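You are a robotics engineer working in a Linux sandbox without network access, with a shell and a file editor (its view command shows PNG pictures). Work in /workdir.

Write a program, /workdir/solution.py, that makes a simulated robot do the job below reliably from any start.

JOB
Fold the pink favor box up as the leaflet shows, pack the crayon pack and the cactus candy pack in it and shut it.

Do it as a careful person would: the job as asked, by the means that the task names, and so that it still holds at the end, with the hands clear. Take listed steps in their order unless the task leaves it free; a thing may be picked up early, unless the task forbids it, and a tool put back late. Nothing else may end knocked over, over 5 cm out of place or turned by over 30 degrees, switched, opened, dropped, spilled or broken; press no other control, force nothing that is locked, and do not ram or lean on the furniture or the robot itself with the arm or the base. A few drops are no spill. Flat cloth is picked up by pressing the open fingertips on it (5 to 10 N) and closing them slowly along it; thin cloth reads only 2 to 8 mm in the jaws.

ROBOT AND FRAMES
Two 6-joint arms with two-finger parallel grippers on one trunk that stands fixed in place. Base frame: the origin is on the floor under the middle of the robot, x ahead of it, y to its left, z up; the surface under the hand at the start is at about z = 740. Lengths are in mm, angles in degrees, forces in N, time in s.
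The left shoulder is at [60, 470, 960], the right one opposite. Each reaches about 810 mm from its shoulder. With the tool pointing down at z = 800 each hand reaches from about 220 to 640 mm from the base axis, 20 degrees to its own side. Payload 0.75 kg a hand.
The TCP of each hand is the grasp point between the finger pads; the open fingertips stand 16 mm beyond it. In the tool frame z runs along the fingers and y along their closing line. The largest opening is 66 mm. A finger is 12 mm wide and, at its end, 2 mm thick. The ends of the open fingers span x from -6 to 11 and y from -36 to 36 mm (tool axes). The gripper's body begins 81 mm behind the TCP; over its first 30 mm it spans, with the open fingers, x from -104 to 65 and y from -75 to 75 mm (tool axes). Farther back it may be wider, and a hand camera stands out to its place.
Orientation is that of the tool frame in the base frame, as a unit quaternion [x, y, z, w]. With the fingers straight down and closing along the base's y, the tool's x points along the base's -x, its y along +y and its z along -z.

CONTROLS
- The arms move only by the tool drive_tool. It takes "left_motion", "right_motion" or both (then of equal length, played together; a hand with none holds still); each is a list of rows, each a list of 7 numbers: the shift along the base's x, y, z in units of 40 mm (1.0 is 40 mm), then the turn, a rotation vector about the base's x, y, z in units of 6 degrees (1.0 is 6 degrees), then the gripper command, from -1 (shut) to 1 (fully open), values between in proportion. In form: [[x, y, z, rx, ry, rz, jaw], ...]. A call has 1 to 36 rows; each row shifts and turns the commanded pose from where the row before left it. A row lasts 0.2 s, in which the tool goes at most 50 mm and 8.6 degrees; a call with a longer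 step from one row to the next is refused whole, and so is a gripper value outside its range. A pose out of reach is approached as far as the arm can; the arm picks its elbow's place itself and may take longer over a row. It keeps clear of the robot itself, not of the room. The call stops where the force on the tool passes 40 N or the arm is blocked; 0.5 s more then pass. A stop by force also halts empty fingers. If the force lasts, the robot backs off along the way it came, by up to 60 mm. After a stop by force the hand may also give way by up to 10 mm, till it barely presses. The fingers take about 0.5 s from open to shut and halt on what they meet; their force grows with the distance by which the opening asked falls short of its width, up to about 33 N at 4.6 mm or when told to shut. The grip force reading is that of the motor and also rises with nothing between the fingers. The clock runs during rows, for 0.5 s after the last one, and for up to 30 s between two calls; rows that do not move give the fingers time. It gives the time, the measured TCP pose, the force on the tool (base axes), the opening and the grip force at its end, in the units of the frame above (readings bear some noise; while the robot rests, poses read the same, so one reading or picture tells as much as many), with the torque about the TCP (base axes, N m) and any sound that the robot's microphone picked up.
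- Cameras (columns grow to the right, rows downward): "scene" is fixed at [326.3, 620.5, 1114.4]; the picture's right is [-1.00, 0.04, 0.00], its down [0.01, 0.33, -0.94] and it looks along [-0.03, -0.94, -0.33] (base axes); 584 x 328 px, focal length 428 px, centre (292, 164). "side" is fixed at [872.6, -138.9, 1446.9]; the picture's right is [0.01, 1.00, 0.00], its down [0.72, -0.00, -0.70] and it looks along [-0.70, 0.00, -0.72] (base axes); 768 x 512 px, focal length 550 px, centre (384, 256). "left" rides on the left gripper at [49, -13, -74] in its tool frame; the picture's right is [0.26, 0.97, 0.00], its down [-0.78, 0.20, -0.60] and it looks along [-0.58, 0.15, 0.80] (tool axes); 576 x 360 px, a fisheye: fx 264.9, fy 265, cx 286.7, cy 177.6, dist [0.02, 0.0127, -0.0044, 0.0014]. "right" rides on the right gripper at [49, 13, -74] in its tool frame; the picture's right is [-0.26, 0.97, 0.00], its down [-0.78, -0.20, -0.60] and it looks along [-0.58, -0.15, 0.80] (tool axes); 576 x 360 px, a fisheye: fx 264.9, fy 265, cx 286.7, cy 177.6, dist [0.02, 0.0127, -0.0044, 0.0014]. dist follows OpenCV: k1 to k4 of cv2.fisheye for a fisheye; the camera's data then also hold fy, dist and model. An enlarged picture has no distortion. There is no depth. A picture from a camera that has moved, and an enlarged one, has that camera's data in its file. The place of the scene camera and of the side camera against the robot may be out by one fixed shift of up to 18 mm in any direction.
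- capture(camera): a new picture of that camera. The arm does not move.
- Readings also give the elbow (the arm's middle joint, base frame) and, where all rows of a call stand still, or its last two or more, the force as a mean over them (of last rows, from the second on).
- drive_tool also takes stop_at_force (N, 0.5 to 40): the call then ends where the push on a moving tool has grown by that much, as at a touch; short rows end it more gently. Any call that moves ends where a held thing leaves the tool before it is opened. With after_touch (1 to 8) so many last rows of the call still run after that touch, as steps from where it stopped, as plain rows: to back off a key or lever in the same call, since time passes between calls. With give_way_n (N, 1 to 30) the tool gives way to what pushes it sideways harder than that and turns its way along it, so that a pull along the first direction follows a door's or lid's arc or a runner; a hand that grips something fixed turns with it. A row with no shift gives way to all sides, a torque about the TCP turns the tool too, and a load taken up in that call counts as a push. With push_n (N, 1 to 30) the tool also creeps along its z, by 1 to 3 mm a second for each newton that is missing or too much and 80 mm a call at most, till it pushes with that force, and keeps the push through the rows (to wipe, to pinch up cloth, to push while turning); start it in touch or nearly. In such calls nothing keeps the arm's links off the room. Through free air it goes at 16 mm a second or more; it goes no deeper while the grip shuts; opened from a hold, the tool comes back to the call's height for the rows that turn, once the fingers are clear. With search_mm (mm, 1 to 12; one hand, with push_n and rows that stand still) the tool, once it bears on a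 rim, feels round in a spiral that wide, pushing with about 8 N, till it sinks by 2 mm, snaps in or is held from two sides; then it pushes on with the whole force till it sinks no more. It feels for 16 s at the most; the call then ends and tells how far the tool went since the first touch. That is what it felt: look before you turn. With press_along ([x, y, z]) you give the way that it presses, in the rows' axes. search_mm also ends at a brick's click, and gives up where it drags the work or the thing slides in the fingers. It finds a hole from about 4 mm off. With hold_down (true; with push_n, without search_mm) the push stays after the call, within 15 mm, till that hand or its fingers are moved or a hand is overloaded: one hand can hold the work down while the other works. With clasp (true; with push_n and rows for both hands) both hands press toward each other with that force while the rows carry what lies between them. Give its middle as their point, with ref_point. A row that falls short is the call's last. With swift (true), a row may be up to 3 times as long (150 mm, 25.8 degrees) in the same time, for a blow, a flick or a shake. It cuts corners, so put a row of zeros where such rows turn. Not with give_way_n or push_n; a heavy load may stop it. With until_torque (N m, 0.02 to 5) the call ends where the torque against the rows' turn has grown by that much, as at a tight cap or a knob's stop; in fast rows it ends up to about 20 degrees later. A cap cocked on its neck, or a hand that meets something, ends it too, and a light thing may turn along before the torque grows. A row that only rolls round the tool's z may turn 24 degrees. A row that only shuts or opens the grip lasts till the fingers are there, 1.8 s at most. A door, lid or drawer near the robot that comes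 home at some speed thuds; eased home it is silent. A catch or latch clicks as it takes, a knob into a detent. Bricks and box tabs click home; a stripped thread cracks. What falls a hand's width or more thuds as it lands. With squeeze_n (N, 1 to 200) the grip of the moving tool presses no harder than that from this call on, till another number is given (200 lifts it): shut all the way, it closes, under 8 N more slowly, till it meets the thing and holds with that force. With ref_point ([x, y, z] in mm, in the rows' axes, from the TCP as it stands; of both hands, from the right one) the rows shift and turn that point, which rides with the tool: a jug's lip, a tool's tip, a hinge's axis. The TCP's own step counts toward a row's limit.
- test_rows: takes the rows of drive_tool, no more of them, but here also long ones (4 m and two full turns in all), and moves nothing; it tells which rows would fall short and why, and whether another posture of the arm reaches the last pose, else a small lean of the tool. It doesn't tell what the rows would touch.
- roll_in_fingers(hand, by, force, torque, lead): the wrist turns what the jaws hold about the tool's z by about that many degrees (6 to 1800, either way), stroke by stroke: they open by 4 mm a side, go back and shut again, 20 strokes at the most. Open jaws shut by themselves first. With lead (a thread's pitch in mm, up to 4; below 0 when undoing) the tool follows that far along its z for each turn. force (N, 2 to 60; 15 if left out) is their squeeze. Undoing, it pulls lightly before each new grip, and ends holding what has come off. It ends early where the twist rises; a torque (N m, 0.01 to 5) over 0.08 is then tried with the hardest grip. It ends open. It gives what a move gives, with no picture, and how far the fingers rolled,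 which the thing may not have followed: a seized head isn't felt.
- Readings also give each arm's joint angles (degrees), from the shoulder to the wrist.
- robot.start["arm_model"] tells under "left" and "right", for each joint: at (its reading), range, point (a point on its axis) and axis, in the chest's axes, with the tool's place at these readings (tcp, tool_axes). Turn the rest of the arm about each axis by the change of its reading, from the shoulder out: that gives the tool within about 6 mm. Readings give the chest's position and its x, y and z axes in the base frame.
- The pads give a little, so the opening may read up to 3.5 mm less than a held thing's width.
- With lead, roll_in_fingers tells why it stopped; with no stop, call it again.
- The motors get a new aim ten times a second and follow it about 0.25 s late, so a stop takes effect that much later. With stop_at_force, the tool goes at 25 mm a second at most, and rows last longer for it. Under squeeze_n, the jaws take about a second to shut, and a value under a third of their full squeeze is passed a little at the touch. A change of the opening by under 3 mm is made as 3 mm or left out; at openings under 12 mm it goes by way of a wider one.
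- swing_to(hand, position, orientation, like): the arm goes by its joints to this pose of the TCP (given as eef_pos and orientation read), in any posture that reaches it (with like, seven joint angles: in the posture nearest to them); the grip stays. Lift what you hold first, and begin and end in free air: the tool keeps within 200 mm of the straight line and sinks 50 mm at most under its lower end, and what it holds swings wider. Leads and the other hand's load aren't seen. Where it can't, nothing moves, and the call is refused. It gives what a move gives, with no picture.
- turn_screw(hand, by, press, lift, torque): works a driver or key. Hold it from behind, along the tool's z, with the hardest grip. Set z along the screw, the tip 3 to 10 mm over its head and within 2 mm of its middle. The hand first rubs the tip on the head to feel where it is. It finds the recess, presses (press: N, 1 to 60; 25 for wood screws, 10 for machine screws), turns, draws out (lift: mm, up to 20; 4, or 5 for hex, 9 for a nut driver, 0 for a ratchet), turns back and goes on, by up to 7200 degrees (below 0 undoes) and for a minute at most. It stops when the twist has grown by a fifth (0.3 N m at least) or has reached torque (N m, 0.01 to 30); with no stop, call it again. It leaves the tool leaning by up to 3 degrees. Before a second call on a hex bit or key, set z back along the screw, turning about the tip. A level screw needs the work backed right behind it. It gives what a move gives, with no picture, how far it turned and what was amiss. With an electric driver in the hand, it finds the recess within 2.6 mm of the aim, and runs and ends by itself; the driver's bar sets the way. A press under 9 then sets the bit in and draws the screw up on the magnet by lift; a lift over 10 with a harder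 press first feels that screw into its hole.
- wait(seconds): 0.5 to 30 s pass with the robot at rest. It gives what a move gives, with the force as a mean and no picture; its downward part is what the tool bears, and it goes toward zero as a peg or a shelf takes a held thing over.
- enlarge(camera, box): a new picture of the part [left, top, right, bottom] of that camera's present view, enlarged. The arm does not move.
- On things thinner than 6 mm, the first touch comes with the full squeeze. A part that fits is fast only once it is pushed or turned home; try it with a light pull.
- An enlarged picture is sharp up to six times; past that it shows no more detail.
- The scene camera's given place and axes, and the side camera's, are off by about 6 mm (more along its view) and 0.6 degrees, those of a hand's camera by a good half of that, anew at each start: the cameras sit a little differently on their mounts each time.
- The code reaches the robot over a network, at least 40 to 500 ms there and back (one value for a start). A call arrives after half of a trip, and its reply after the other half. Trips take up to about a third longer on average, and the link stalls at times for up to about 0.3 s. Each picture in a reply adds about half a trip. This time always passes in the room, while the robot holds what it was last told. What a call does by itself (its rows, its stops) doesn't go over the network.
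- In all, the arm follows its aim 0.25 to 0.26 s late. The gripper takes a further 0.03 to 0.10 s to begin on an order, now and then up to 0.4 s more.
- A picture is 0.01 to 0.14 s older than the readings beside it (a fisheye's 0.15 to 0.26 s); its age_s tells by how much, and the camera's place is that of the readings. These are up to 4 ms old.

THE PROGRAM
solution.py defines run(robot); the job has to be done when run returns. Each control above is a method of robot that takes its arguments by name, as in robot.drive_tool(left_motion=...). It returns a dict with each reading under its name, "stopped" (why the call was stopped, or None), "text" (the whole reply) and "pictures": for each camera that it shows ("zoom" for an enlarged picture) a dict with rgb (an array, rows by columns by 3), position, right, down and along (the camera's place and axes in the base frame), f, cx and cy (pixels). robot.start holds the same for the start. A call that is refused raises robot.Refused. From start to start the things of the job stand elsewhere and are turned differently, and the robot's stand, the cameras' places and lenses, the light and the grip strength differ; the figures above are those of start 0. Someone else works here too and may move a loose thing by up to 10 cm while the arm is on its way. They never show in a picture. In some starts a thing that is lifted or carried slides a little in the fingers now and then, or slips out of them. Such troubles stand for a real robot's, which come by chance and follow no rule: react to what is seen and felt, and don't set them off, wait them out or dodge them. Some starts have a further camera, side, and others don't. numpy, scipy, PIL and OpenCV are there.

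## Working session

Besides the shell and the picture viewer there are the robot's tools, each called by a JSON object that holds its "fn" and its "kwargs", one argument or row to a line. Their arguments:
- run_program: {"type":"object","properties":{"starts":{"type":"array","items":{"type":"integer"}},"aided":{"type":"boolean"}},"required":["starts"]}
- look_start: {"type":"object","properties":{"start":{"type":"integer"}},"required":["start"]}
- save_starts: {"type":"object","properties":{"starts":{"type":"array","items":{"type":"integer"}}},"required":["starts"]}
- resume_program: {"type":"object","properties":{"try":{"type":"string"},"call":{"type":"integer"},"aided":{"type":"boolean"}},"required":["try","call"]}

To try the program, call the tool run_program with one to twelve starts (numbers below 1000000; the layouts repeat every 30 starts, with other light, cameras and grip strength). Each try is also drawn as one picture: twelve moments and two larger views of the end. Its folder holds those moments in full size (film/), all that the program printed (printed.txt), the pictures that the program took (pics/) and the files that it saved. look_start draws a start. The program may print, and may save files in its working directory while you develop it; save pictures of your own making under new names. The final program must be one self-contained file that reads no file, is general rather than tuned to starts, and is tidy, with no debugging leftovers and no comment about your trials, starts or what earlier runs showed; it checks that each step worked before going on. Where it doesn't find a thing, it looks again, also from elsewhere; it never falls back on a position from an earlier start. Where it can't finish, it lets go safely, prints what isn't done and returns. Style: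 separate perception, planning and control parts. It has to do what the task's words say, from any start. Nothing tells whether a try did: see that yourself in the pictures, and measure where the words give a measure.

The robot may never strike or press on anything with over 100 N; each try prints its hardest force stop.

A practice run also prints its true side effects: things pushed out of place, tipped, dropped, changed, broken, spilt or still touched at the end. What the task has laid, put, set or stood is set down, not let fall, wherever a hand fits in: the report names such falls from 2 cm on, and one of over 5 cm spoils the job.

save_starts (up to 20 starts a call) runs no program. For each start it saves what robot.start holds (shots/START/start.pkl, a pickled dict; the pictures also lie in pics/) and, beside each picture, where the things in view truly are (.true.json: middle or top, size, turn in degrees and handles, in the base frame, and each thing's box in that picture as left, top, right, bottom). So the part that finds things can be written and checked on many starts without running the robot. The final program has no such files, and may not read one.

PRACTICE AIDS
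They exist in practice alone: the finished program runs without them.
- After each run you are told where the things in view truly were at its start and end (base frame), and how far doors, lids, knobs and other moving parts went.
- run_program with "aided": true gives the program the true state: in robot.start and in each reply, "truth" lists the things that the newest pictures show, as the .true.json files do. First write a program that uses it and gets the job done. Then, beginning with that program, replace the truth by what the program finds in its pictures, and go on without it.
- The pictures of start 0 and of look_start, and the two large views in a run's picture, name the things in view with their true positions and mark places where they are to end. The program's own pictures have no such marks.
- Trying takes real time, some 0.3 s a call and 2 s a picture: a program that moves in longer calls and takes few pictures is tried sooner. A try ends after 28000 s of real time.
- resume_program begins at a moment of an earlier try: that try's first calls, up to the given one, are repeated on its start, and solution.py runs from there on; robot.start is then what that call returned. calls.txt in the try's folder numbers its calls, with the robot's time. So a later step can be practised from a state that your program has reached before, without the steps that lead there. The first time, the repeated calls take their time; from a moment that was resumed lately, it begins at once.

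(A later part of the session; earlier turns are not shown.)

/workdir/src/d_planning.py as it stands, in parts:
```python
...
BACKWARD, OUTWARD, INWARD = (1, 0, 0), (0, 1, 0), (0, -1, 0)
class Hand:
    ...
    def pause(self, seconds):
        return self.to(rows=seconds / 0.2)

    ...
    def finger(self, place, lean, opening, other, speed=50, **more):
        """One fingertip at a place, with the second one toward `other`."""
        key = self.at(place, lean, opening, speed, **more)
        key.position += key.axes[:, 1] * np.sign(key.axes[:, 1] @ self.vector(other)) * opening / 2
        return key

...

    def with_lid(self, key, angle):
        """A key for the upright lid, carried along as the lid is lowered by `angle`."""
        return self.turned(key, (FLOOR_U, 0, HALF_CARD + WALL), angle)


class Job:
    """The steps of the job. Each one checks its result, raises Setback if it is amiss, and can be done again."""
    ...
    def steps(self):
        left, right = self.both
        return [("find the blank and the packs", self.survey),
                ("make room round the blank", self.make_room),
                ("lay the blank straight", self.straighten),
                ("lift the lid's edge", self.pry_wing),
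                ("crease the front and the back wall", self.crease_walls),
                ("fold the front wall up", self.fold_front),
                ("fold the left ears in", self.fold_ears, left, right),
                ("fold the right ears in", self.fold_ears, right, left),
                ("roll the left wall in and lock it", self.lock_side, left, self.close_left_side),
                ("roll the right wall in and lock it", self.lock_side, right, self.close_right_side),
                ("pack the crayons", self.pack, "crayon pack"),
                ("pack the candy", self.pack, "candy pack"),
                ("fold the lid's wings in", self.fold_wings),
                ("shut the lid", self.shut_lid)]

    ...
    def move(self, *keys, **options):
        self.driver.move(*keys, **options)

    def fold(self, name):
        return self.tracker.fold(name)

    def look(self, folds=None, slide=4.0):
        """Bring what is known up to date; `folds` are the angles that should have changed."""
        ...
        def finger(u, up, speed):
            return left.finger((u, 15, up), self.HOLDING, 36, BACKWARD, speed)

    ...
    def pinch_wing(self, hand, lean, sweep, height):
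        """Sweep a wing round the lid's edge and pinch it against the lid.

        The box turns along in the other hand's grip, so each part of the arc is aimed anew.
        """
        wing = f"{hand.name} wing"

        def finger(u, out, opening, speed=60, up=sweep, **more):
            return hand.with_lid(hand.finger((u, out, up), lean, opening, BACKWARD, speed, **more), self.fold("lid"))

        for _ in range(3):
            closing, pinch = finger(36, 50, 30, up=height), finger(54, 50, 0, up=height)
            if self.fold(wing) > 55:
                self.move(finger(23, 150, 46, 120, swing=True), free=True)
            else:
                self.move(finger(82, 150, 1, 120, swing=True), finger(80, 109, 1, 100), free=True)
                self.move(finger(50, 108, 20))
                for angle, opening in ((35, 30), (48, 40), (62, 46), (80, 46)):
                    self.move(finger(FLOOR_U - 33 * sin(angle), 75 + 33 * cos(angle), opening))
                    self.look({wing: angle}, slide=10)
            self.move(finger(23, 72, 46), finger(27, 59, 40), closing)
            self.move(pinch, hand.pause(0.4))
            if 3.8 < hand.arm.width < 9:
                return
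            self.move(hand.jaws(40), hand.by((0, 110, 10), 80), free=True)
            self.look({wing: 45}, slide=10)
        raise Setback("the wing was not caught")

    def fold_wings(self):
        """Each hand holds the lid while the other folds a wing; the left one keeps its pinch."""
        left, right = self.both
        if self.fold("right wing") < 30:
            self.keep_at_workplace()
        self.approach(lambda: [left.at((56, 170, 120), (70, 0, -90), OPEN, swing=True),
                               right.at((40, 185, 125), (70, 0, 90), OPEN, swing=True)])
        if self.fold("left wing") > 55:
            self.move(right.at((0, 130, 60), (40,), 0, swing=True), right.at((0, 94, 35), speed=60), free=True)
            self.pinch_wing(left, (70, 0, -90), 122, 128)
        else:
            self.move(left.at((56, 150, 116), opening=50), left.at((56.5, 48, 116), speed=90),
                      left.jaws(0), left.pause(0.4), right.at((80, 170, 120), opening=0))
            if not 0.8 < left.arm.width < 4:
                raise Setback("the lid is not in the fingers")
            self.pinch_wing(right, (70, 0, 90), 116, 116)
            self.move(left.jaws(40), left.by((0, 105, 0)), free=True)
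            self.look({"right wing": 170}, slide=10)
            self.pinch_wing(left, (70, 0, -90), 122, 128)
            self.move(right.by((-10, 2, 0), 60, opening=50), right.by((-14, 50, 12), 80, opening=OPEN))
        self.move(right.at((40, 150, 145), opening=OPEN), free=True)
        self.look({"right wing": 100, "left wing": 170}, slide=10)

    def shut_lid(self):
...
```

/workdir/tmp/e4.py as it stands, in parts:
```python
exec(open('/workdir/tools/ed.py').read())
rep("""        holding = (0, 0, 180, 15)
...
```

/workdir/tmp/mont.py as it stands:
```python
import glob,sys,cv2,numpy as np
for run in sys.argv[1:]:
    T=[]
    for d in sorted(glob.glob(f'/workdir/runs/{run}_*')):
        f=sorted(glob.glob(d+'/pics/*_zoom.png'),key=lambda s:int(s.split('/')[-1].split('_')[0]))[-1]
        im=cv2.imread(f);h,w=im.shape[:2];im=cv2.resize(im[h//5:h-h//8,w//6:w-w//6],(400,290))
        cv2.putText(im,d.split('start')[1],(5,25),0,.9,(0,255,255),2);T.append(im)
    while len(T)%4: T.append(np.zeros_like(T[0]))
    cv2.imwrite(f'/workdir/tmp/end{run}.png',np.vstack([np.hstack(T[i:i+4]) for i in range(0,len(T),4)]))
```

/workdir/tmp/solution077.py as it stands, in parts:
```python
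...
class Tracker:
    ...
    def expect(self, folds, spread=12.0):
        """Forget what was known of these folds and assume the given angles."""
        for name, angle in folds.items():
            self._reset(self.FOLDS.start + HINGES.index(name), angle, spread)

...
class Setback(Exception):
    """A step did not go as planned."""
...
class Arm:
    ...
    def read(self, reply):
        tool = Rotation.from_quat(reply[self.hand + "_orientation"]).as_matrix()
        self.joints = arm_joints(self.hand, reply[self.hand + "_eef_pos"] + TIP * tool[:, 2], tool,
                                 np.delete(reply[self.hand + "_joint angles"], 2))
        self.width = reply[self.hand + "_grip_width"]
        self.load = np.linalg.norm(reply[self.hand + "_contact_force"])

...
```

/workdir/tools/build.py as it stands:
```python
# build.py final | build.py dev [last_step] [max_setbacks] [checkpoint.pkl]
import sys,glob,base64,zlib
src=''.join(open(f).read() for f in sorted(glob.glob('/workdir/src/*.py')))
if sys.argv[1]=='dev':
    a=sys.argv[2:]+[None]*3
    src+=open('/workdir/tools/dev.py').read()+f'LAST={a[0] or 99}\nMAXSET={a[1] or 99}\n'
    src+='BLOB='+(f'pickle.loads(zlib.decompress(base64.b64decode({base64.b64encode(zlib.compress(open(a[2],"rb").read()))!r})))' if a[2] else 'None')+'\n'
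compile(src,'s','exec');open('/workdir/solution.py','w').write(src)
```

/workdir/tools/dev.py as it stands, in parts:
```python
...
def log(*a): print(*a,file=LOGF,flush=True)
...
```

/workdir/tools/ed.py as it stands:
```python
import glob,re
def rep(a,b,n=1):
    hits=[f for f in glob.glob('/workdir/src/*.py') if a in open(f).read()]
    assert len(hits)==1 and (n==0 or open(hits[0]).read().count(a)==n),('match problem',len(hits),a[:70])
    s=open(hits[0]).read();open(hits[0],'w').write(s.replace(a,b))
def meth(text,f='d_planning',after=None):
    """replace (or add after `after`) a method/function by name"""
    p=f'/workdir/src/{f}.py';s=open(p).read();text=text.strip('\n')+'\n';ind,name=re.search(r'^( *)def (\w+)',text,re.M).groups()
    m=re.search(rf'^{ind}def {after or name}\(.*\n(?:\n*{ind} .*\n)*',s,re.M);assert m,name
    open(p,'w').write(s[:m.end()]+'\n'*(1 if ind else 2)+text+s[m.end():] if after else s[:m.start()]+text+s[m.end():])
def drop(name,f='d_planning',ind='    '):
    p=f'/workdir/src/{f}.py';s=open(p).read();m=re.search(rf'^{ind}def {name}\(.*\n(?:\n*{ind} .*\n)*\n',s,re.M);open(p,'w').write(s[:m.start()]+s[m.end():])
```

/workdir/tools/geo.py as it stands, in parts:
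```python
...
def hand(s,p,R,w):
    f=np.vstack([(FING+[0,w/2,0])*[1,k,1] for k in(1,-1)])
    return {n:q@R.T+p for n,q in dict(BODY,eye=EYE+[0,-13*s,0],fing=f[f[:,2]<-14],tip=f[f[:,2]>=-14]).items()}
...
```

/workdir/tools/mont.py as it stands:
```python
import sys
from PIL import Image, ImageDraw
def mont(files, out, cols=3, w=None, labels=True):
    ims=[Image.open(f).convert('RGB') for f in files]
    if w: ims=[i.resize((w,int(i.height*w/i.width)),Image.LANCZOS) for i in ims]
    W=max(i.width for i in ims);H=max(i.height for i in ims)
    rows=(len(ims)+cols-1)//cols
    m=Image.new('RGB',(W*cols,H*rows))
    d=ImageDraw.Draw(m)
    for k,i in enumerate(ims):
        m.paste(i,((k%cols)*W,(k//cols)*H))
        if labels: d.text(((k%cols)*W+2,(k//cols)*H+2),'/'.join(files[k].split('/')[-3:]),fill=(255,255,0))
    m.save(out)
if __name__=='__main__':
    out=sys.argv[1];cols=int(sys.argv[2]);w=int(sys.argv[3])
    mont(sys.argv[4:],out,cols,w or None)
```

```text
truly, at the end (base frame, mm): pink favor box middle [372.0, 4.0, 741.0], turned -92.0 degrees; crayon pack middle [375.0, 34.0, 752.0], turned 176.0 degrees; pink favor box inside top [376.0, 4.0, 743.0], turned -92.0 degrees; pink favor box right wall top middle [369.0, -81.0, 796.0], turned to 92.9 degrees (shut 90.0, open 0.0); pink favor box left wall top middle [375.0, 89.0, 796.0], turned to 92.7 degrees (shut 90.0, open 0.0); pink favor box right outer wall middle [369.0, -84.0, 769.0], turned to 89.5 degrees (shut 90.0, open 0.0); pink favor box left outer wall middle [375.0, 93.0, 769.0], turned to 89.5 degrees (shut 90.0, open 0.0); pink favor box right inner wall middle [369.0, -77.0, 769.0], turned to 86.3 degrees (shut 90.0, open 0.0); pink favor box left front ear middle [343.0, 90.0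, 768.0], turned to 89.5 degrees (shut 90.0, open 0.0); pink favor box right front ear middle [337.0, -80.0, 768.0], turned to 89.5 degrees (shut 90.0, open 0.0); pink favor box right back ear middle [400.0, -82.0, 767.0], turned to 89.5 degrees (shut 90.0, open 0.0); pink favor box left inner wall middle [375.0, 85.0, 769.0], turned to 86.5 degrees (shut 90.0, open 0.0); pink favor box right lid wing middle [369.0, -68.0, 775.0], turned to 103.3 degrees (shut 90.0, open 0.0); pink favor box left lid wing middle [375.0, 76.0, 775.0], turned to 103.3 degrees (shut 90.0, open 0.0); pink favor box left back ear middle [406.0, 88.0, 767.0], turned to 89.5 degrees (shut 90.0, open 0.0); pink favor box lid middle [372.0, 4.0, 794.0], turned to 91.2 degrees (shut 90.0, open 0.0)
truly, parts that move: pink favor box right wall top turns from 90 (shut) to 0 (open) degrees: 0 at the start, 0 to 98.7 on the way, 92.9 at the end; pink favor box right outer wall turns from 90 (shut) to 0 (open) degrees: -0 at the start, -0 to 90.8 on the way, 89.5 at the end; pink favor box right front ear turns from 90 (shut) to 0 (open) degrees: -0 at the start, -49.3 to 172 on the way, 89.5 at the end; pink favor box right inner wall turns from 90 (shut) to 0 (open) degrees: 0 at the start, -0.1 to 109.3 on the way, 86.3 at the end; pink favor box right back ear turns from 90 (shut) to 0 (open) degrees: 0 at the start, 0 to 172 on the way, 89.5 at the end; pink favor box front wall turns from 90 (shut) to 0 (open) degrees: 0 at the start, 0 to 152.2 on the way, 89.3 at the end; pink favor box left back ear turns from 90 (shut) to 0 (open) degrees: 0 at the start, 0 to 172 on the way, 89.5 at the end; pink favor box left wall top turns from 90 (shut) to 0 (open) degrees: 0 at the start, 0 to 98.6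 on the way, 92.7 at the end

start 108: the program ran to its end; ended at 646 s after 394 calls; force stops 0; side effects: none; picture: runs/078_start108/film.png
truly, at the start (base frame, mm): pink favor box middle [353.0, -13.0, 741.0], turned -83.0 degrees; crayon pack middle [387.0, 340.0, 749.0], turned -47.0 degrees; pink favor box inside top [357.0, -13.0, 743.0], turned -83.0 degrees; cactus candy pack middle [365.0, -291.0, 750.0], turned -142.0 degrees; pink favor box left wall top middle [334.0, 132.0, 741.0], turned to 0.0 degrees (shut 90.0, open 0.0); pink favor box left inner wall middle [330.0, 163.0, 741.0], turned to 0.0 degrees (shut 90.0, open 0.0); pink favor box left outer wall middle [338.0, 102.0, 741.0], turned to -0.0 degrees (shut 90.0, open 0.0); pink favor box left front ear middle [257.0, 85.0, 741.0], turned to -0.0 degrees (shut 90.0, open 0.0); pink favor box left back ear middle [421.0, 106.0, 741.0], turned to 0.0 degrees (shut 90.0, open 0.0); pink favor box right outer wall middle [369.0, -128.0, 741.0], turned to -0.0 degrees (shut 90.0, open 0.0); pink favor box right front ear middle [286.0, -133.0, 741.0], turned to -0.0 degrees (shut 90.0, open 0.0); pink favor box right wall top middle [373.0, -159.0, 741.0], turned to 0.0 degrees (shut 90.0, open 0.0); pink favor box right inner wall middle [377.0, -189.0, 741.0], turned to 0.0 degrees (shut 90.0, open 0.0); pink favor box front wall middle [270.0, -24.0, 741.0], turned to 0.0 degrees (shut 90.0, open 0.0); pink favor box back wall middle [437.0, -2.0, 741.0], turned to -0.0 degrees (shut 90.0, open 0.0); pink favor box right back ear middle [450.0, -111.0, 741.0], turned to 0.0 degrees (shut 90.0, open 0.0)
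truly, at the end (base frame, mm): pink favor box middle [373.0, -5.0, 741.0], turned -89.0 degrees; crayon pack middle [377.0, 26.0, 752.0], turned 1.0 degrees; pink favor box inside top [377.0, -5.0, 743.0], turned -89.0 degrees; cactus candy pack middle [376.0, -35.0, 753.0], turned -180.0 degrees; pink favor box right wall top middle [375.0, -90.0, 796.0], turned to 92.9 degrees (shut 90.0, open 0.0); pink favor box left wall top middle [371.0, 80.0, 796.0], turned to 92.4 degrees (shut 90.0, open 0.0); pink favor box right outer wall middle [375.0, -94.0, 769.0], turned to 89.5 degrees (shut 90.0, open 0.0); pink favor box left outer wall middle [371.0, 83.0, 769.0], turned to 89.5 degrees (shut 90.0, open 0.0); pink favor box right front ear middle [343.0, -91.0, 768.0], turned to 89.5 degrees (shut 90.0, open 0.0); pink favor box right inner wall middle [375.0, -86.0, 769.0], turned to 86.3 degrees (shut 90.0, open 0.0); pink favor box left front ear middle [339.0, 79.0, 768.0], turned to 89.5 degrees (shut 90.0, open 0.0); pink favor box left inner wall middle [371.0, 76.0, 769.0], turned to 86.8 degrees (shut 90.0, open 0.0); pink favor box right lid wing middle [375.0, -77.0, 775.0], turned to 103.3 degrees (shut 90.0, open 0.0); pink favor box right back ear middle [406.0, -90.0, 767.0], turned to 89.5 degrees (shut 90.0, open 0.0); pink favor box left back ear middle [402.0, 81.0, 767.0], turned to 89.5 degrees (shut 90.0, open 0.0); pink favor box left lid wing middle [372.0, 67.0, 775.0], turned to 103.3 degrees (shut 90.0, open 0.0)
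truly, parts that move: pink favor box left wall top turns from 90 (shut) to 0 (open) degrees: 0 at the start, 0 to 98 on the way, 92.4 at the end; pink favor box left inner wall turns from 90 (shut) to 0 (open) degrees: 0 at the start, 0 to 110.5 on the way, 86.8 at the end; pink favor box left outer wall turns from 90 (shut) to 0 (open) degrees: -0 at the start, -0 to 90.5 on the way, 89.5 at the end; pink favor box left front ear turns from 90 (shut) to 0 (open) degrees: -0 at the start, -29.4 to 172 on the way, 89.5 at the end; pink favor box left back ear turns from 90 (shut) to 0 (open) degrees: 0 at the start, 0 to 172 on the way, 89.5 at the end; pink favor box right outer wall turns from 90 (shut) to 0 (open) degrees: -0 at the start, -0 to 90.8 on the way, 89.5 at the end; pink favor box right front ear turns from 90 (shut) to 0 (open) degrees: -0 at the start, -29.4 to 172 on the way, 89.5 at the end; pink favor box right wall top turns from 90 (shut) to 0 (open) degrees: 0 at the start, 0 to 98.6 on the way, 92.9 at the end
```

```bash
cd /workdir; wc -c runs/078_*/printed.txt | tail -1; python3 tmp/mont.py 078; tail -72 runs/078_start96/calls.txt | awk '{printf "%s:%s:%s ", $1,$2,substr($4,1,3)}'; echo; ls runs/078_start96/pics | grep png | sort -n | tail -36 | tr '\n' ' '
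```

```text
0 total
316:559.8:dri 317:561.5:dri 318:563.0:dri 319:563.1:cap 320:563.4:cap 321:563.6:enl 322:565.5:dri 323:565.6:cap 324:565.9:cap 325:566.1:enl 326:568.0:dri 327:568.2:cap 328:568.4:cap 329:568.7:enl 330:570.5:dri 331:570.6:cap 332:570.9:cap 333:571.1:enl 334:573.4:dri 335:580.3:dri 336:583.0:dri 337:583.1:cap 338:583.4:cap 339:583.6:enl 340:586.2:dri 341:587.9:dri 342:589.8:dri 343:590.0:cap 344:590.2:cap 345:590.5:enl 346:593.3:dri 347:593.4:cap 348:593.7:cap 349:593.9:enl 350:595.8:dri 351:595.9:cap 352:596.1:cap 353:596.4:enl 354:598.2:dri 355:598.4:cap 356:598.6:cap 357:598.9:enl 358:601.5:dri 359:603.6:dri 360:606.1:dri 361:607.8:dri 362:608.0:cap 363:608.2:cap 364:608.5:enl 365:610.6:dri 366:610.7:cap 367:611.0:cap 368:611.2:enl 369:614.3:dri 370:614.5:cap 371:614.7:cap 372:615.0:enl 373:623.1:dri 374:626.4:dri 375:628.8:dri 376:631.4:dri 377:631.6:cap 378:631.8:cap 379:632.1:enl 380:635.4:dri 381:638.7:dri 382:641.7:dri 383:649.6:dri 384:650.5:dri 385:650.7:cap 386:650.9:cap 387:651.2:enl 
372_left.png 373_right.png 374_zoom.png 376_left.png 377_right.png 378_zoom.png 383_left.png 384_right.png 385_zoom.png 389_left.png 390_right.png 391_zoom.png 393_left.png 394_right.png 395_zoom.png 397_left.png 398_right.png 399_zoom.png 401_left.png 402_right.png 403_zoom.png 409_left.png 410_right.png 411_zoom.png 413_left.png 414_right.png 415_zoom.png 417_left.png 418_right.png 419_zoom.png 424_left.png 425_right.png 426_zoom.png 433_left.png 434_right.png 435_zoom.png 
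```

View /workdir/tmp/end078.png

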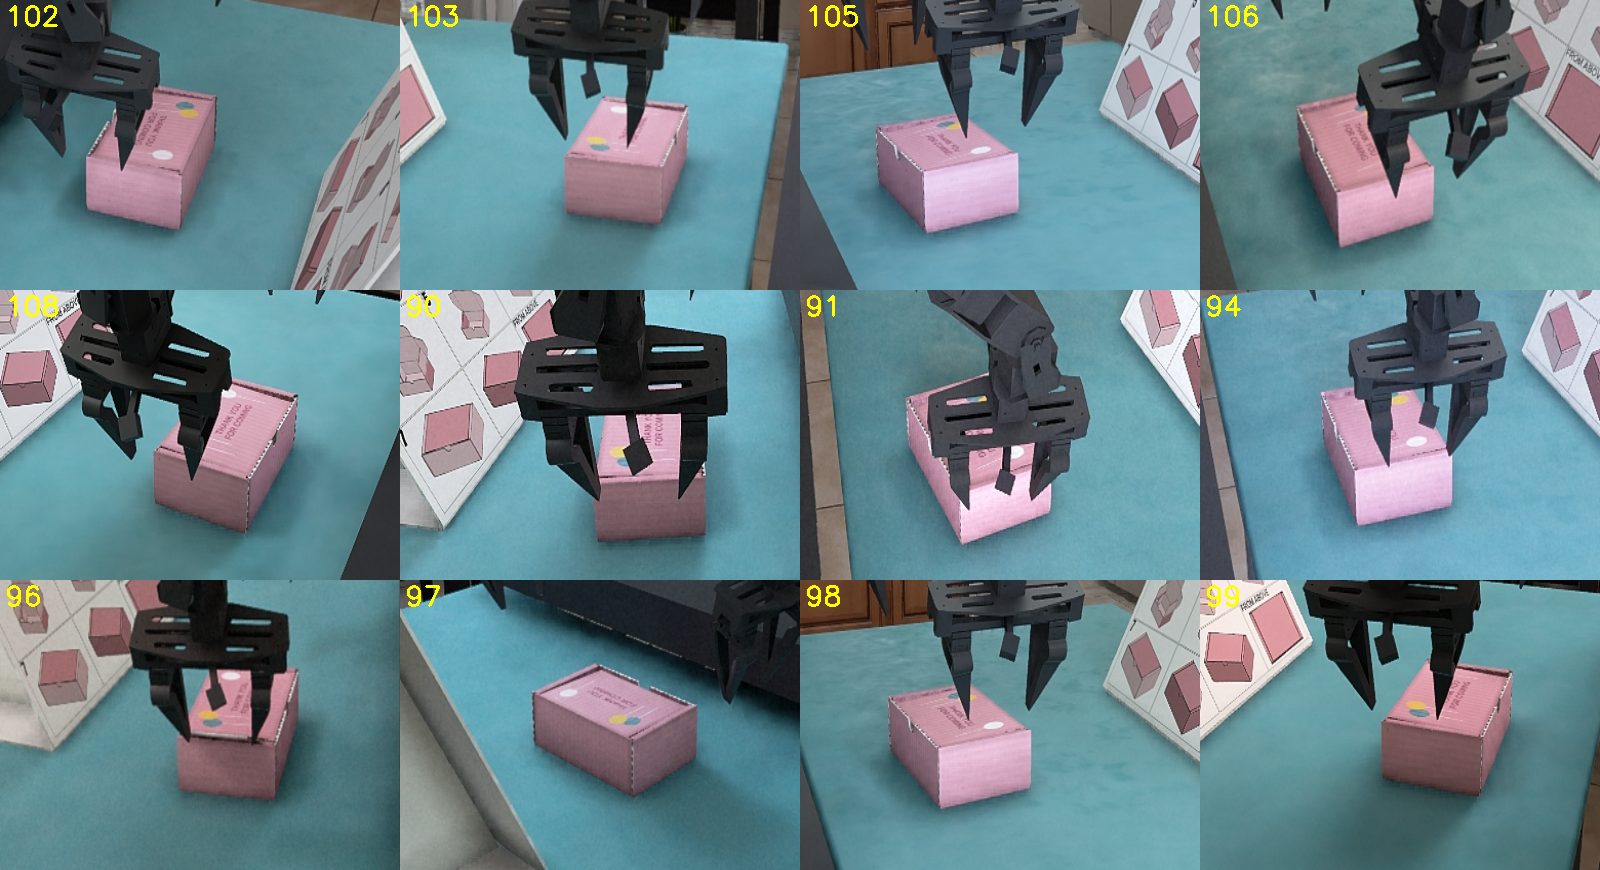

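```bash
cd /workdir && cat > tmp/m96.py <<'EOF'
import cv2,numpy as np
d='/workdir/runs/078_start96/pics/'
R=[]
for n in (393,397,401,409,417,433):
    a=cv2.resize(cv2.imread(f'{d}{n}_left.png'),(448,280));z=cv2.imread(f'{d}{n+2}_zoom.png');h,w=z.shape[:2]
    z=cv2.resize(z[:h*3//4,w//5:w-w//5],(336,280));t=np.hstack([a,z]);cv2.putText(t,str(n),(5,25),0,.9,(0,255,255),2);R.append(t)
cv2.imwrite('/workdir/tmp/m96.png',np.vstack([np.hstack(R[i:i+2]) for i in (0,2,4)]))
EOF
python3 tmp/m96.py; grep -h -E "pinch_wing\+2[01]" runs/0{68,69,70,71,72,76}_*/log.txt | grep -oE " [lr] [-0-9,]+ e[-0-9,]+.* w[0-9.]+" | grep -oE "w[0-9.]+$" | sort | uniq -c | tr '\n' ' '
```

```text
      3 w1.9       1 w2.0       1 w2.1       1 w2.2       1 w4.9       1 w5.0       1 w5.2       1 w5.3       1 w5.4       7 w5.5       1 w5.6       2 w5.7       2 w5.8       3 w6.0       1 w6.1       1 w6.2       2 w6.7       1 w6.8       2 w7.0       1 w7.3 grep: runs/069_*/log.txt: No such file or directory
grep: runs/070_*/log.txt: No such file or directory
grep: runs/071_*/log.txt: No such file or directory
grep: runs/072_*/log.txt: No such file or directory
```

View /workdir/tmp/m96.png

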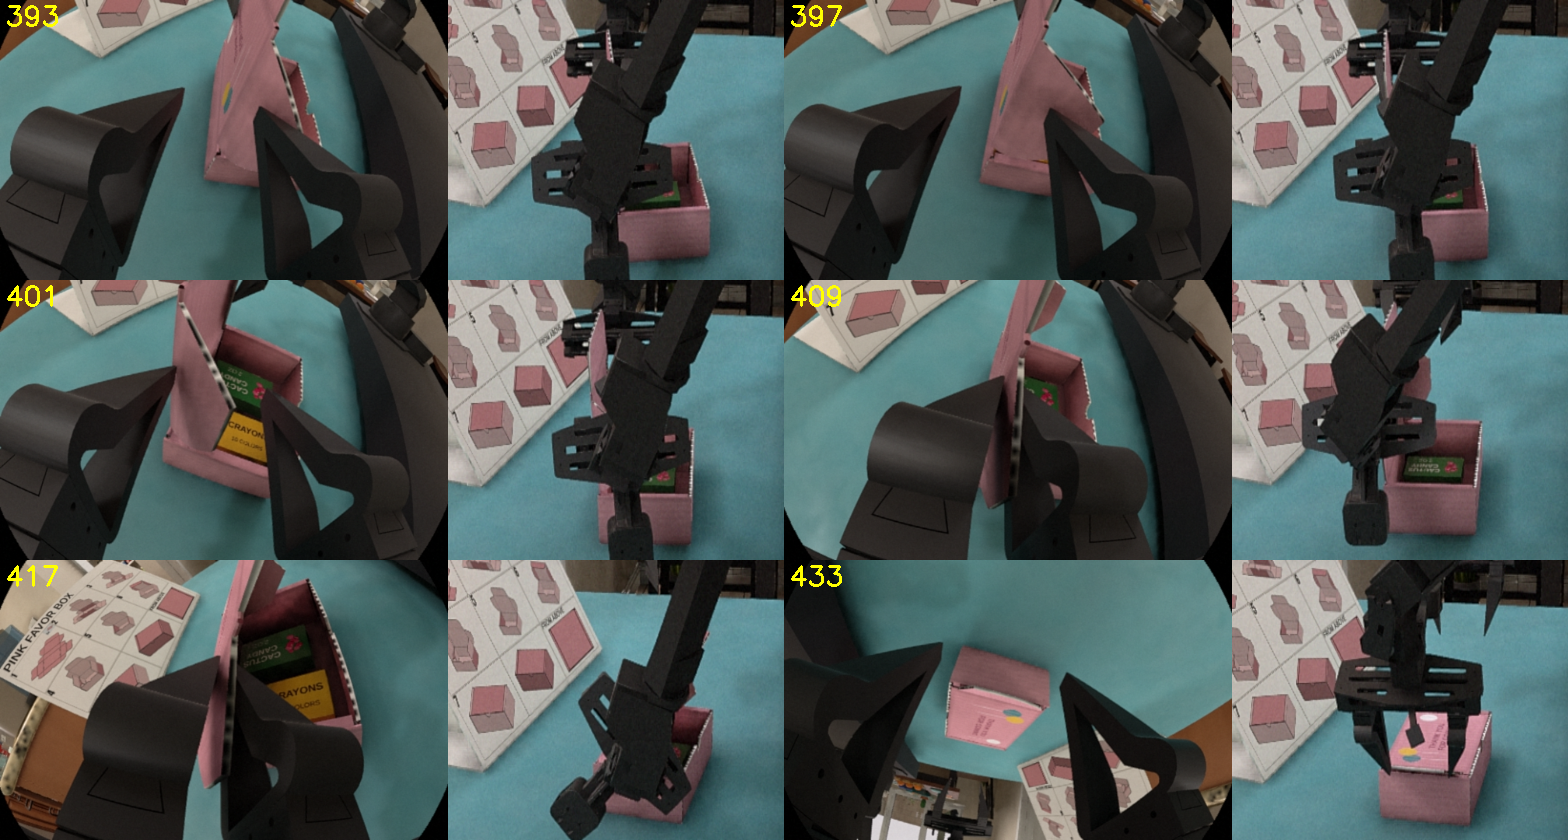

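```bash
cd /workdir && ls -d runs/06[89]_* runs/07[0-2]* | tr '\n' ' ' | sed 's/runs\///g'; echo; cat > tmp/wl.py <<'EOF'
import glob,re,sys
for f in sorted(sum((glob.glob(f'/workdir/runs/{r}*/log.txt') for r in sys.argv[1:]),[])):
    o=[];on=False
    for l in open(f):
        if l.startswith('== 12'): on=True
        if not on: continue
        if l.startswith('== 13'): o.append('||')
        if 'LOOK' in l:
            o+= [m.replace('w=','') for m in re.findall(r'\b[lr]w=[-0-9]+~\d+(?:\([-0-9]+\))?',l.split('|')[0])]
        m=re.match(r'#\d+ pinch_wing\+(\d+) .*? w([0-9.]+)',l)
        if m and float(m[2])<12: o.append('W'+m[2])
    print(f.split('/')[-2].replace('start',''),*o)
EOF
python3 tmp/wl.py 068 069 07 | cut -c1-330
```

```text
068_start47 068_start48 068_start60 068_start61 068_start62 068_start63 068_start64 068_start65 068_start66 068_start67 068_start68 068_start69 
068_47 r33~12(26) r42~16(38) r58~11(57) r82~2(83) W5.5 r170~15(172) l26~2(24) r170~15(172) l46~3(45) r170~14(172) l68~7(73) r170~14(172) l76~8(89) r170~14(172) W5.5 l170~12(172) r106~6(104) || l170~12(172) l170~12(172) l170~12(172) l100~12(103)
068_48 r33~12(32) r44~14(36) r55~10(55) r78~2(80) W6.7 r172~2(172) l12~3(7) l33~6(22) l47~4(40) l69~10(38) W2.1 l26~2(24) l46~4(44) l58~5(56) l70~4(69) l84~8(88) W5.5 l170~12(172) r106~4(104) || l170~12(172) l171~4(172) l100~12(103)
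068_60 r34~2(34) r39~2(38) r57~3(56) r78~2(81) W5.5 r170~12(172) l35~12(22) r170~12(172) l45~5(30) r173~2(172) l69~6(77) l80~15(47) W1.9 l40~10(24) l37~18(48) l54~15(60) l63~5(72) l79~15(90) W6.2 l169~12(172) r103~3(104) || l169~12(172) l169~12(172) l169~12(172) l100~12(103)
068_61 r34~12(29) r45~14(36) r58~11(55) r80~2(81) W5.5 r168~4(172) l24~2(23) l38~2(37) l64~3(63) l83~6(86) W5.5 l170~12(172) r105~4(104) || l170~4(172) l100~12(103)
068_62 r34~12(29) r46~12(38) r58~11(58) r79~2(79) W5.0 r172~3(172) l22~2(22) l40~2(41) l63~3(70) l75~5(94) W5.8 l170~12(172) r106~5(104) || l170~12(172) l170~12(172) l170~12(172) l100~12(103)
068_63 r34~12(31) r46~12(36) r57~10(55) r79~2(80) W6.7 r168~3(172) l8~2(7) l24~2(21) l56~5(72) l49~3(48) W2.2 l26~2(24) l45~3(44) l56~3(54) l70~4(67) l86~4(86) W5.6 l170~12(172) r105~6(104) || l170~12(172) l170~12(172) l170~12(172) l100~12(103)
068_64 r24~5(29) r45~12(38) r57~11(55) r81~2(82) W7.0 r170~4(172) l10~2(9) l37~2(34) l38~2(38) l34~2(35) W1.9 l21~2(21) l43~3(46) l51~3(54) l63~4(67) l83~3(84) W5.7 l170~12(172) r98~4(104) || l170~12(172) l170~12(172) l170~12(172) l100~12(103)
068_65
068_66 r29~2(28) r37~2(36) r56~3(57) r85~2(85) W7.0 r171~16(172) l30~5(9) r-9~3(172) l44~5(29) r-9~3(172) l61~12(36) r-8~3(172) l81~12(36) r-9~2(172) W2.0 l40~11(24) r-9~2(172) l37~18(45) r-10~2(172) l54~9(56) r-10~2(172) l64~10(67) r-10~2(172) l87~4(87) r-11~2(172) W6.1 l169~12(172) r104~2(104) || l170~12(172) l170~12(172) l170
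068_67 r36~30(28) r47~12(40) r57~1(57) r79~2(79) W5.2 r169~3(172) l30~10(23) l45~6(38) l63~9(74) l73~11(91) W6.0 l170~12(172) r103~3(104) || l170~12(172) l170~12(172) l171~12(172) l100~12(103)
068_68 r33~2(33) r38~2(38) r53~3(55) r71~7(82) W7.3 r171~5(172) l28~5(24) l47~6(44) l69~4(66) l84~12(87) W5.3 l170~12(172) r105~2(104) || l170~12(172) l170~12(172) l170~12(172) l100~12(103)
068_69 r34~12(29) r45~14(35) r57~11(55) r75~11(81) W6.8 r170~4(172) l12~2(10) l25~2(23) l38~2(38) l38~2(36) W1.9 l23~2(22) l47~3(47) l58~3(57) l69~3(70) l86~3(88) W4.9 l170~12(172) r107~5(104) || l170~12(172) l170~12(172) l170~12(172) l100~12(103)
075_28
076_118 r24~1(24) r39~23(34) r57~11(56) r74~11(83) W5.8 r172~2(172) l27~3(24) l48~5(43) l67~7(68) l81~9(88) W5.4 l170~12(172) r107~4(104) || l170~12(172) l173~2(172) l100~12(103)
076_28 r33~12(28) r45~11(37) r58~11(54) r81~2(83) W5.7 r172~2(172) l23~2(23) l43~2(43) l65~4(67) l87~3(89) W5.5 l170~12(172) r107~4(104) || l170~12(172) l170~12(172) l170~12(172) l100~12(103)
076_58 r22~2(22) r27~2(26) r51~1(52) r74~12(89) W6.0 r172~2(172) l23~3(22) l44~6(43) l70~7(74) l79~9(87) W6.0 l169~12(172) r104~2(104) || l169~12(172) l169~12(172) l169~12(172) l100~12(103)ls: cannot access 'runs/07[0-2]*': No such file or directory
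```

```bash
cd /workdir && cat > solution.py <<'EOF'
def run(robot):
    def show(tag, r):
        print(tag, r["left_grip_width"], r["right_grip_width"], r["left_contact_force"],
              [(t["name"][15:], t["now"]) for t in r.get("truth") or [] if "wing" in t["name"]])
    show("pinch", robot.start)
    show("waited", robot.wait(seconds=1))
    show("right open", robot.drive_tool(right_motion=[[0, 0, 0, 0, 0, 0, 0.5]] * 3 + [[-0.1, -0.3, 0.07, 0, 0, 0, 1]] * 5))
EOF
```

```text
(no output)
```

{"fn": "resume_program", "kwargs": {
  "try": "078_start96",
  "call": 359,
  "aided": true
}}

```text
start 96: the program ran to its end; ended at 608 s after 2 calls; force stops 0; side effects: favor box lid is still touched; favor box left dust is still touched; picture: runs/079_start96/film.png
truly, at the start (base frame, mm): pink favor box middle [281.0, -145.0, 741.0], turned -76.0 degrees; crayon pack middle [309.0, 192.0, 749.0], turned 128.0 degrees; pink favor box inside top [285.0, -144.0, 743.0], turned -76.0 degrees; cactus candy pack middle [394.0, -356.0, 750.0], turned -167.0 degrees; pink favor box left back ear middle [335.0, -19.0, 741.0], turned to 0.0 degrees (shut 90.0, open 0.0); pink favor box left lid wing middle [421.0, -11.0, 741.0], turned to 0.0 degrees (shut 90.0, open 0.0); pink favor box left inner wall middle [239.0, 27.0, 741.0], turned to 0.0 degrees (shut 90.0, open 0.0); pink favor box left wall top middle [246.0, -2.0, 741.0], turned to 0.0 degrees (shut 90.0, open 0.0); pink favor box left outer wall middle [254.0, -32.0, 741.0], turned to -0.0 degrees (shut 90.0, open 0.0); pink favor box right inner wall middle [323.0, -317.0, 741.0], turned to 0.0 degrees (shut 90.0, open 0.0); pink favor box right wall top middle [316.0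, -288.0, 741.0], turned to 0.0 degrees (shut 90.0, open 0.0); pink favor box back wall middle [363.0, -125.0, 741.0], turned to -0.0 degrees (shut 90.0, open 0.0); pink favor box lid middle [443.0, -105.0, 741.0], turned to -0.0 degrees (shut 90.0, open 0.0); pink favor box right outer wall middle [309.0, -258.0, 741.0], turned to -0.0 degrees (shut 90.0, open 0.0); pink favor box right back ear middle [388.0, -232.0, 741.0], turned to 0.0 degrees (shut 90.0, open 0.0); pink favor box left front ear middle [175.0, -58.0, 741.0], turned to -0.0 degrees (shut 90.0, open 0.0)
truly, at the end (base frame, mm): pink favor box middle [376.0, -9.0, 742.0], turned -87.0 degrees; crayon pack middle [378.0, 27.0, 752.0], turned -177.0 degrees; pink favor box inside top [380.0, -9.0, 743.0], turned -87.0 degrees; cactus candy pack middle [384.0, -40.0, 753.0], turned 1.0 degrees; pink favor box left lid wing middle [427.0, 90.0, 853.0], turned to 7.0 degrees (shut 90.0, open 0.0); pink favor box right lid wing middle [417.0, -80.0, 853.0], turned to 103.5 degrees (shut 90.0, open 0.0); pink favor box right wall top middle [380.0, -94.0, 796.0], turned to 93.6 degrees (shut 90.0, open 0.0); pink favor box lid middle [433.0, -7.0, 852.0], turned to -1.4 degrees (shut 90.0, open 0.0); pink favor box left wall top middle [372.0, 76.0, 797.0], turned to 92.4 degrees (shut 90.0, open 0.0); pink favor box right back ear middle [411.0, -93.0, 768.0], turned to 89.5 degrees (shut 90.0, open 0.0); pink favor box right outer wall middle [380.0, -97.0, 769.0], turned to 89.5 degrees (shut 90.0, open 0.0); pink favor box right inner wall middle [380.0, -90.0, 769.0], turned to 85.7 degrees (shut 90.0, open 0.0); pink favor box tuck flap middle [435.0, -7.0, 930.0], turned to 0.1 degrees (shut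 90.0, open 0.0); pink favor box left back ear middle [404.0, 77.0, 768.0], turned to 89.5 degrees (shut 90.0, open 0.0); pink favor box right front ear middle [348.0, -95.0, 768.0], turned to 89.5 degrees (shut 90.0, open 0.0); pink favor box left outer wall middle [372.0, 79.0, 770.0], turned to 89.5 degrees (shut 90.0, open 0.0)
truly, parts that move: pink favor box left back ear turns from 90 (shut) to 0 (open) degrees: 0 at the start, 0 to 172 on the way, 89.5 at the end; pink favor box left lid wing turns from 90 (shut) to 0 (open) degrees: 0 at the start, 0 to 75.9 on the way, 7 at the end; pink favor box left inner wall turns from 90 (shut) to 0 (open) degrees: 0 at the start, 0 to 110.1 on the way, 86.8 at the end; pink favor box left wall top turns from 90 (shut) to 0 (open) degrees: 0 at the start, 0 to 98.1 on the way, 92.4 at the end; pink favor box left outer wall turns from 90 (shut) to 0 (open) degrees: -0 at the start, -0 to 90.5 on the way, 89.5 at the end; pink favor box right inner wall turns from 90 (shut) to 0 (open) degrees: 0 at the start, 0 to 110 on the way, 85.7 at the end; pink favor box right wall top turns from 90 (shut) to 0 (open) degrees: 0 at the start, 0 to 98.7 on the way, 93.6 at the end; pink favor box back wall turns from 90 (shut) to 0 (open) degrees: -0 at the start, -0 to 93.4 on the way, 89.7 at the end
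pinch 7.5 5.5 [-7.1, 21.8, 4.5] [('right lid wing', 172.0), ('left lid wing', 18.7)]
waited 7.5 5.5 [-6.4, 20.6, 3.4] [('right lid wing', 172.0), ('left lid wing', 18.7)]
right open 2.2 66.0 [-6.9, 4.2, 2.3] [('left lid wing', 7.0), ('right lid wing', 103.5)]
```

```bash
cd /workdir && cp tmp/solution077.py solution.py; cat runs/079*/printed.txt
```

```text
pinch 7.5 5.5 [-7.1, 21.8, 4.5] [('right lid wing', 172.0), ('left lid wing', 18.7)]
waited 7.5 5.5 [-6.4, 20.6, 3.4] [('right lid wing', 172.0), ('left lid wing', 18.7)]
right open 2.2 66.0 [-6.9, 4.2, 2.3] [('left lid wing', 7.0), ('right lid wing', 103.5)]
```

```bash
cd /workdir && cat > tmp/e5.py <<'EOF'
exec(open('/workdir/tools/ed.py').read())
meth('''
    def holds_two_layers(self):
        return 3.8 < self.arm.width < 9
''',after='with_lid')
rep("            if 3.8 < hand.arm.width < 9:\n","            if hand.holds_two_layers():\n")
meth('''
    def check_pinch(self, hand):
        """Feel a pinch once the other hand has let go; till then a wing that lies askew can pass for a folded one."""
        self.look({f"{hand.name} wing": 170 if hand.holds_two_layers() else 10}, slide=10)
        if not hand.holds_two_layers():
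            raise Setback(f"the {hand.name} wing is not folded")
''',after='pinch_wing')
rep('''            self.look({"right wing": 170}, slide=10)
''','''            self.check_pinch(right)
''')
rep('''        self.look({"right wing": 100, "left wing": 170}, slide=10)
''','''        self.tracker.expect({"right wing": 100})
        self.check_pinch(left)
''')
rep('''                ("shut the lid", self.shut_lid)]''','''                ("shut the lid", self.shut_lid),
                ("make sure that the wings are inside", self.check_wings)]''')
meth('''
    def check_wings(self):
        self.look({"left wing": 100, "right wing": 100})
        if min(self.fold("left wing"), self.fold("right wing")) < 60:
            raise Setback("a wing sticks out")
''',after='shut_lid')
EOF
python3 tmp/e5.py; awk 'length>120' src/*.py; diff <(cat tmp/src077/*.py) <(cat src/*.py) | grep -c '^[<>]'
echo "left widths after release:"; grep -h -E "^#[0-9]+ bring_back" runs/068_*/log.txt runs/076_*/log.txt | grep -oE " l [-0-9]+,[-0-9]+,1[0-9][0-9] .* w[0-9.]+" | grep -oE "w[0-9.]+$" | sort | uniq -c | tr '\n' ' '
cat > tmp/fault1.py <<'EOF'

_pw=Job.pinch_wing;FAULTS={'left','right'}
def _fp(s,hand,lean,sweep,height):
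    if hand.name not in FAULTS: return _pw(s,hand,lean,sweep,height)
    FAULTS.discard(hand.name);log('  FAULT',hand.name)
    f=lambda u,o,w,**m:hand.with_lid(hand.finger((u,o,height),lean,w,BACKWARD,70,**m),s.fold('lid'))
    s.move(f(33,150,46,swing=True),f(33,55,46),f(54,50,0),hand.pause(.4));s.tracker.expect({hand.name+' wing':80})
Job.pinch_wing=_fp
EOF
python3 tools/build.py dev 30 6 runs/076_start58/ck322.pkl && cat tmp/fault1.py >> solution.py
```

```text
24
left widths after release:
      2 w4.9       2 w5.2       3 w5.3       2 w5.4       1 w5.5       1 w5.7       1 w5.8       2 w6.0 
```

{"fn": "resume_program", "kwargs": {
  "try": "076_start58",
  "call": 322,
  "aided": true
}}

```text
start 58: the program ran to its end; ended at 751 s after 128 calls; force stops 0; side effects: none; picture: runs/080_start58/film.png
truly, at the start (base frame, mm): pink favor box middle [382.0, 2.0, 741.0], turned -117.0 degrees; crayon pack middle [587.0, 220.0, 749.0], turned -23.0 degrees; pink favor box inside top [385.0, 0.0, 743.0], turned -117.0 degrees; cactus candy pack middle [356.0, -297.0, 750.0], turned 163.0 degrees; pink favor box right back ear middle [405.0, -133.0, 741.0], turned to 0.0 degrees (shut 90.0, open 0.0); pink favor box right inner wall middle [301.0, -156.0, 741.0], turned to 0.0 degrees (shut 90.0, open 0.0); pink favor box right wall top middle [315.0, -129.0, 741.0], turned to 0.0 degrees (shut 90.0, open 0.0); pink favor box right outer wall middle [329.0, -101.0, 741.0], turned to -0.0 degrees (shut 90.0, open 0.0); pink favor box right lid wing middle [487.0, -161.0, 741.0], turned to 0.0 degrees (shut 90.0, open 0.0); pink favor box right front ear middle [258.0, -58.0, 741.0], turned to -0.0 degrees (shut 90.0, open 0.0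); pink favor box back wall middle [457.0, -36.0, 741.0], turned to -0.0 degrees (shut 90.0, open 0.0); pink favor box lid middle [530.0, -74.0, 741.0], turned to -0.0 degrees (shut 90.0, open 0.0); pink favor box front wall middle [307.0, 40.0, 741.0], turned to 0.0 degrees (shut 90.0, open 0.0); pink favor box tuck flap middle [600.0, -110.0, 741.0], turned to -0.0 degrees (shut 90.0, open 0.0); pink favor box left back ear middle [505.0, 62.0, 741.0], turned to 0.0 degrees (shut 90.0, open 0.0); pink favor box left lid wing middle [575.0, 12.0, 741.0], turned to 0.0 degrees (shut 90.0, open 0.0)
truly, at the end (base frame, mm): pink favor box middle [371.0, -11.0, 741.0], turned -84.0 degrees; crayon pack middle [371.0, 21.0, 752.0], turned 6.0 degrees; pink favor box inside top [375.0, -11.0, 743.0], turned -84.0 degrees; cactus candy pack middle [380.0, -42.0, 753.0], turned -174.0 degrees; pink favor box right wall top middle [380.0, -96.0, 796.0], turned to 93.6 degrees (shut 90.0, open 0.0); pink favor box left wall top middle [362.0, 73.0, 796.0], turned to 91.7 degrees (shut 90.0, open 0.0); pink favor box right front ear middle [349.0, -99.0, 768.0], turned to 89.5 degrees (shut 90.0, open 0.0); pink favor box right outer wall middle [381.0, -99.0, 769.0], turned to 89.5 degrees (shut 90.0, open 0.0); pink favor box left outer wall middle [362.0, 77.0, 769.0], turned to 89.5 degrees (shut 90.0, open 0.0); pink favor box right inner wall middle [380.0, -92.0, 769.0], turned to 85.7 degrees (shut 90.0, open 0.0); pink favor box left back ear middle [393.0, 77.0, 767.0], turned to 89.5 degrees (shut 90.0, open 0.0); pink favor box left inner wall middle [363.0, 70.0, 769.0], turned to 87.6 degrees (shut 90.0, open 0.0); pink favor box right lid wing middle [379.0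, -83.0, 775.0], turned to 103.3 degrees (shut 90.0, open 0.0); pink favor box left front ear middle [330.0, 70.0, 768.0], turned to 89.5 degrees (shut 90.0, open 0.0); pink favor box left lid wing middle [364.0, 61.0, 775.0], turned to 103.3 degrees (shut 90.0, open 0.0); pink favor box right back ear middle [411.0, -93.0, 767.0], turned to 89.5 degrees (shut 90.0, open 0.0)
truly, parts that move: pink favor box right back ear turns from 90 (shut) to 0 (open) degrees: 0 at the start, 0 to 172 on the way, 89.5 at the end; pink favor box right inner wall turns from 90 (shut) to 0 (open) degrees: 0 at the start, 0 to 103.3 on the way, 85.7 at the end; pink favor box right wall top turns from 90 (shut) to 0 (open) degrees: 0 at the start, 0 to 98.5 on the way, 93.6 at the end; pink favor box right outer wall turns from 90 (shut) to 0 (open) degrees: -0 at the start, -0 to 90.7 on the way, 89.5 at the end; pink favor box right lid wing turns from 90 (shut) to 0 (open) degrees: 0 at the start, 0 to 172 on the way, 103.3 at the end; pink favor box right front ear turns from 90 (shut) to 0 (open) degrees: -0 at the start, -28.7 to 172 on the way, 89.5 at the end; pink favor box back wall turns from 90 (shut) to 0 (open) degrees: -0 at the start, -0 to 92.7 on the way, 91.3 at the end; pink favor box lid turns from 90 (shut) to 0 (open) degrees: -0 at the start, -2.9 to 91.2 on the way, 91.2 at the end
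12 fold_wings the right wing is not folded
12 fold_wings the left wing is not folded
```

```bash
cd /workdir; cat runs/080*/printed.txt; grep -E "FAULT|SETBACK|^==|^END|!!" runs/080*/log.txt | cut -c1-140; python3 tmp/wl.py 080 | cut -c1-700; tail -3 runs/080*/log.txt
```

```text
12 fold_wings the right wing is not folded
12 fold_wings the left wing is not folded
== 12 fold_wings call 322 t=556 real=615
  FAULT right
  SETBACK the right wing is not folded
== 12 fold_wings call 342 t=594 real=665
  FAULT left
  SETBACK the left wing is not folded
== 12 fold_wings call 387 t=659 real=777
== 13 shut_lid call 425 t=706 real=870
== 14 check_wings call 447 t=749 real=941
END t=749 real=944 
080_58 r2~1(2) l3~2(0) r5~2(2) r22~2(22) r31~2(31) r55~5(55) r76~12(88) W5.7 r172~2(172) l3~1(0) r102~2(103) l2~1(0) r104~3(103) W5.7 r172~2(172) l24~2(22) l46~5(44) l67~7(70) l78~11(91) W6.2 l170~12(172) r104~2(104) || l170~12(172) l170~12(172) l170~12(172) l100~12(103) l100~12(103) r100~12(103)
== 14 check_wings call 447 t=749 real=941
  LOOK450 1442/0.99 d 0,0,0 0,0,0 box 5,-2,0 T=82~1(88) lfe=90~16(90) lt=77~4(92) li=109~4(88) lw=100~12(103) rfe=90~13(90) rbe=90~13(90) rt=115~7(94) ri=71~8(86) rw=100~12(103) | 
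END t=749 real=944 
```

```bash
cd /workdir; python3 tools/build.py dev 30 6 runs/076_start58/ck322.pkl && cat tmp/fault1.py >> solution.py && printf "FAULTS.discard('right')\nHand.holds_two_layers=lambda s:True\n" >> solution.py
```

```text
(no output)
```

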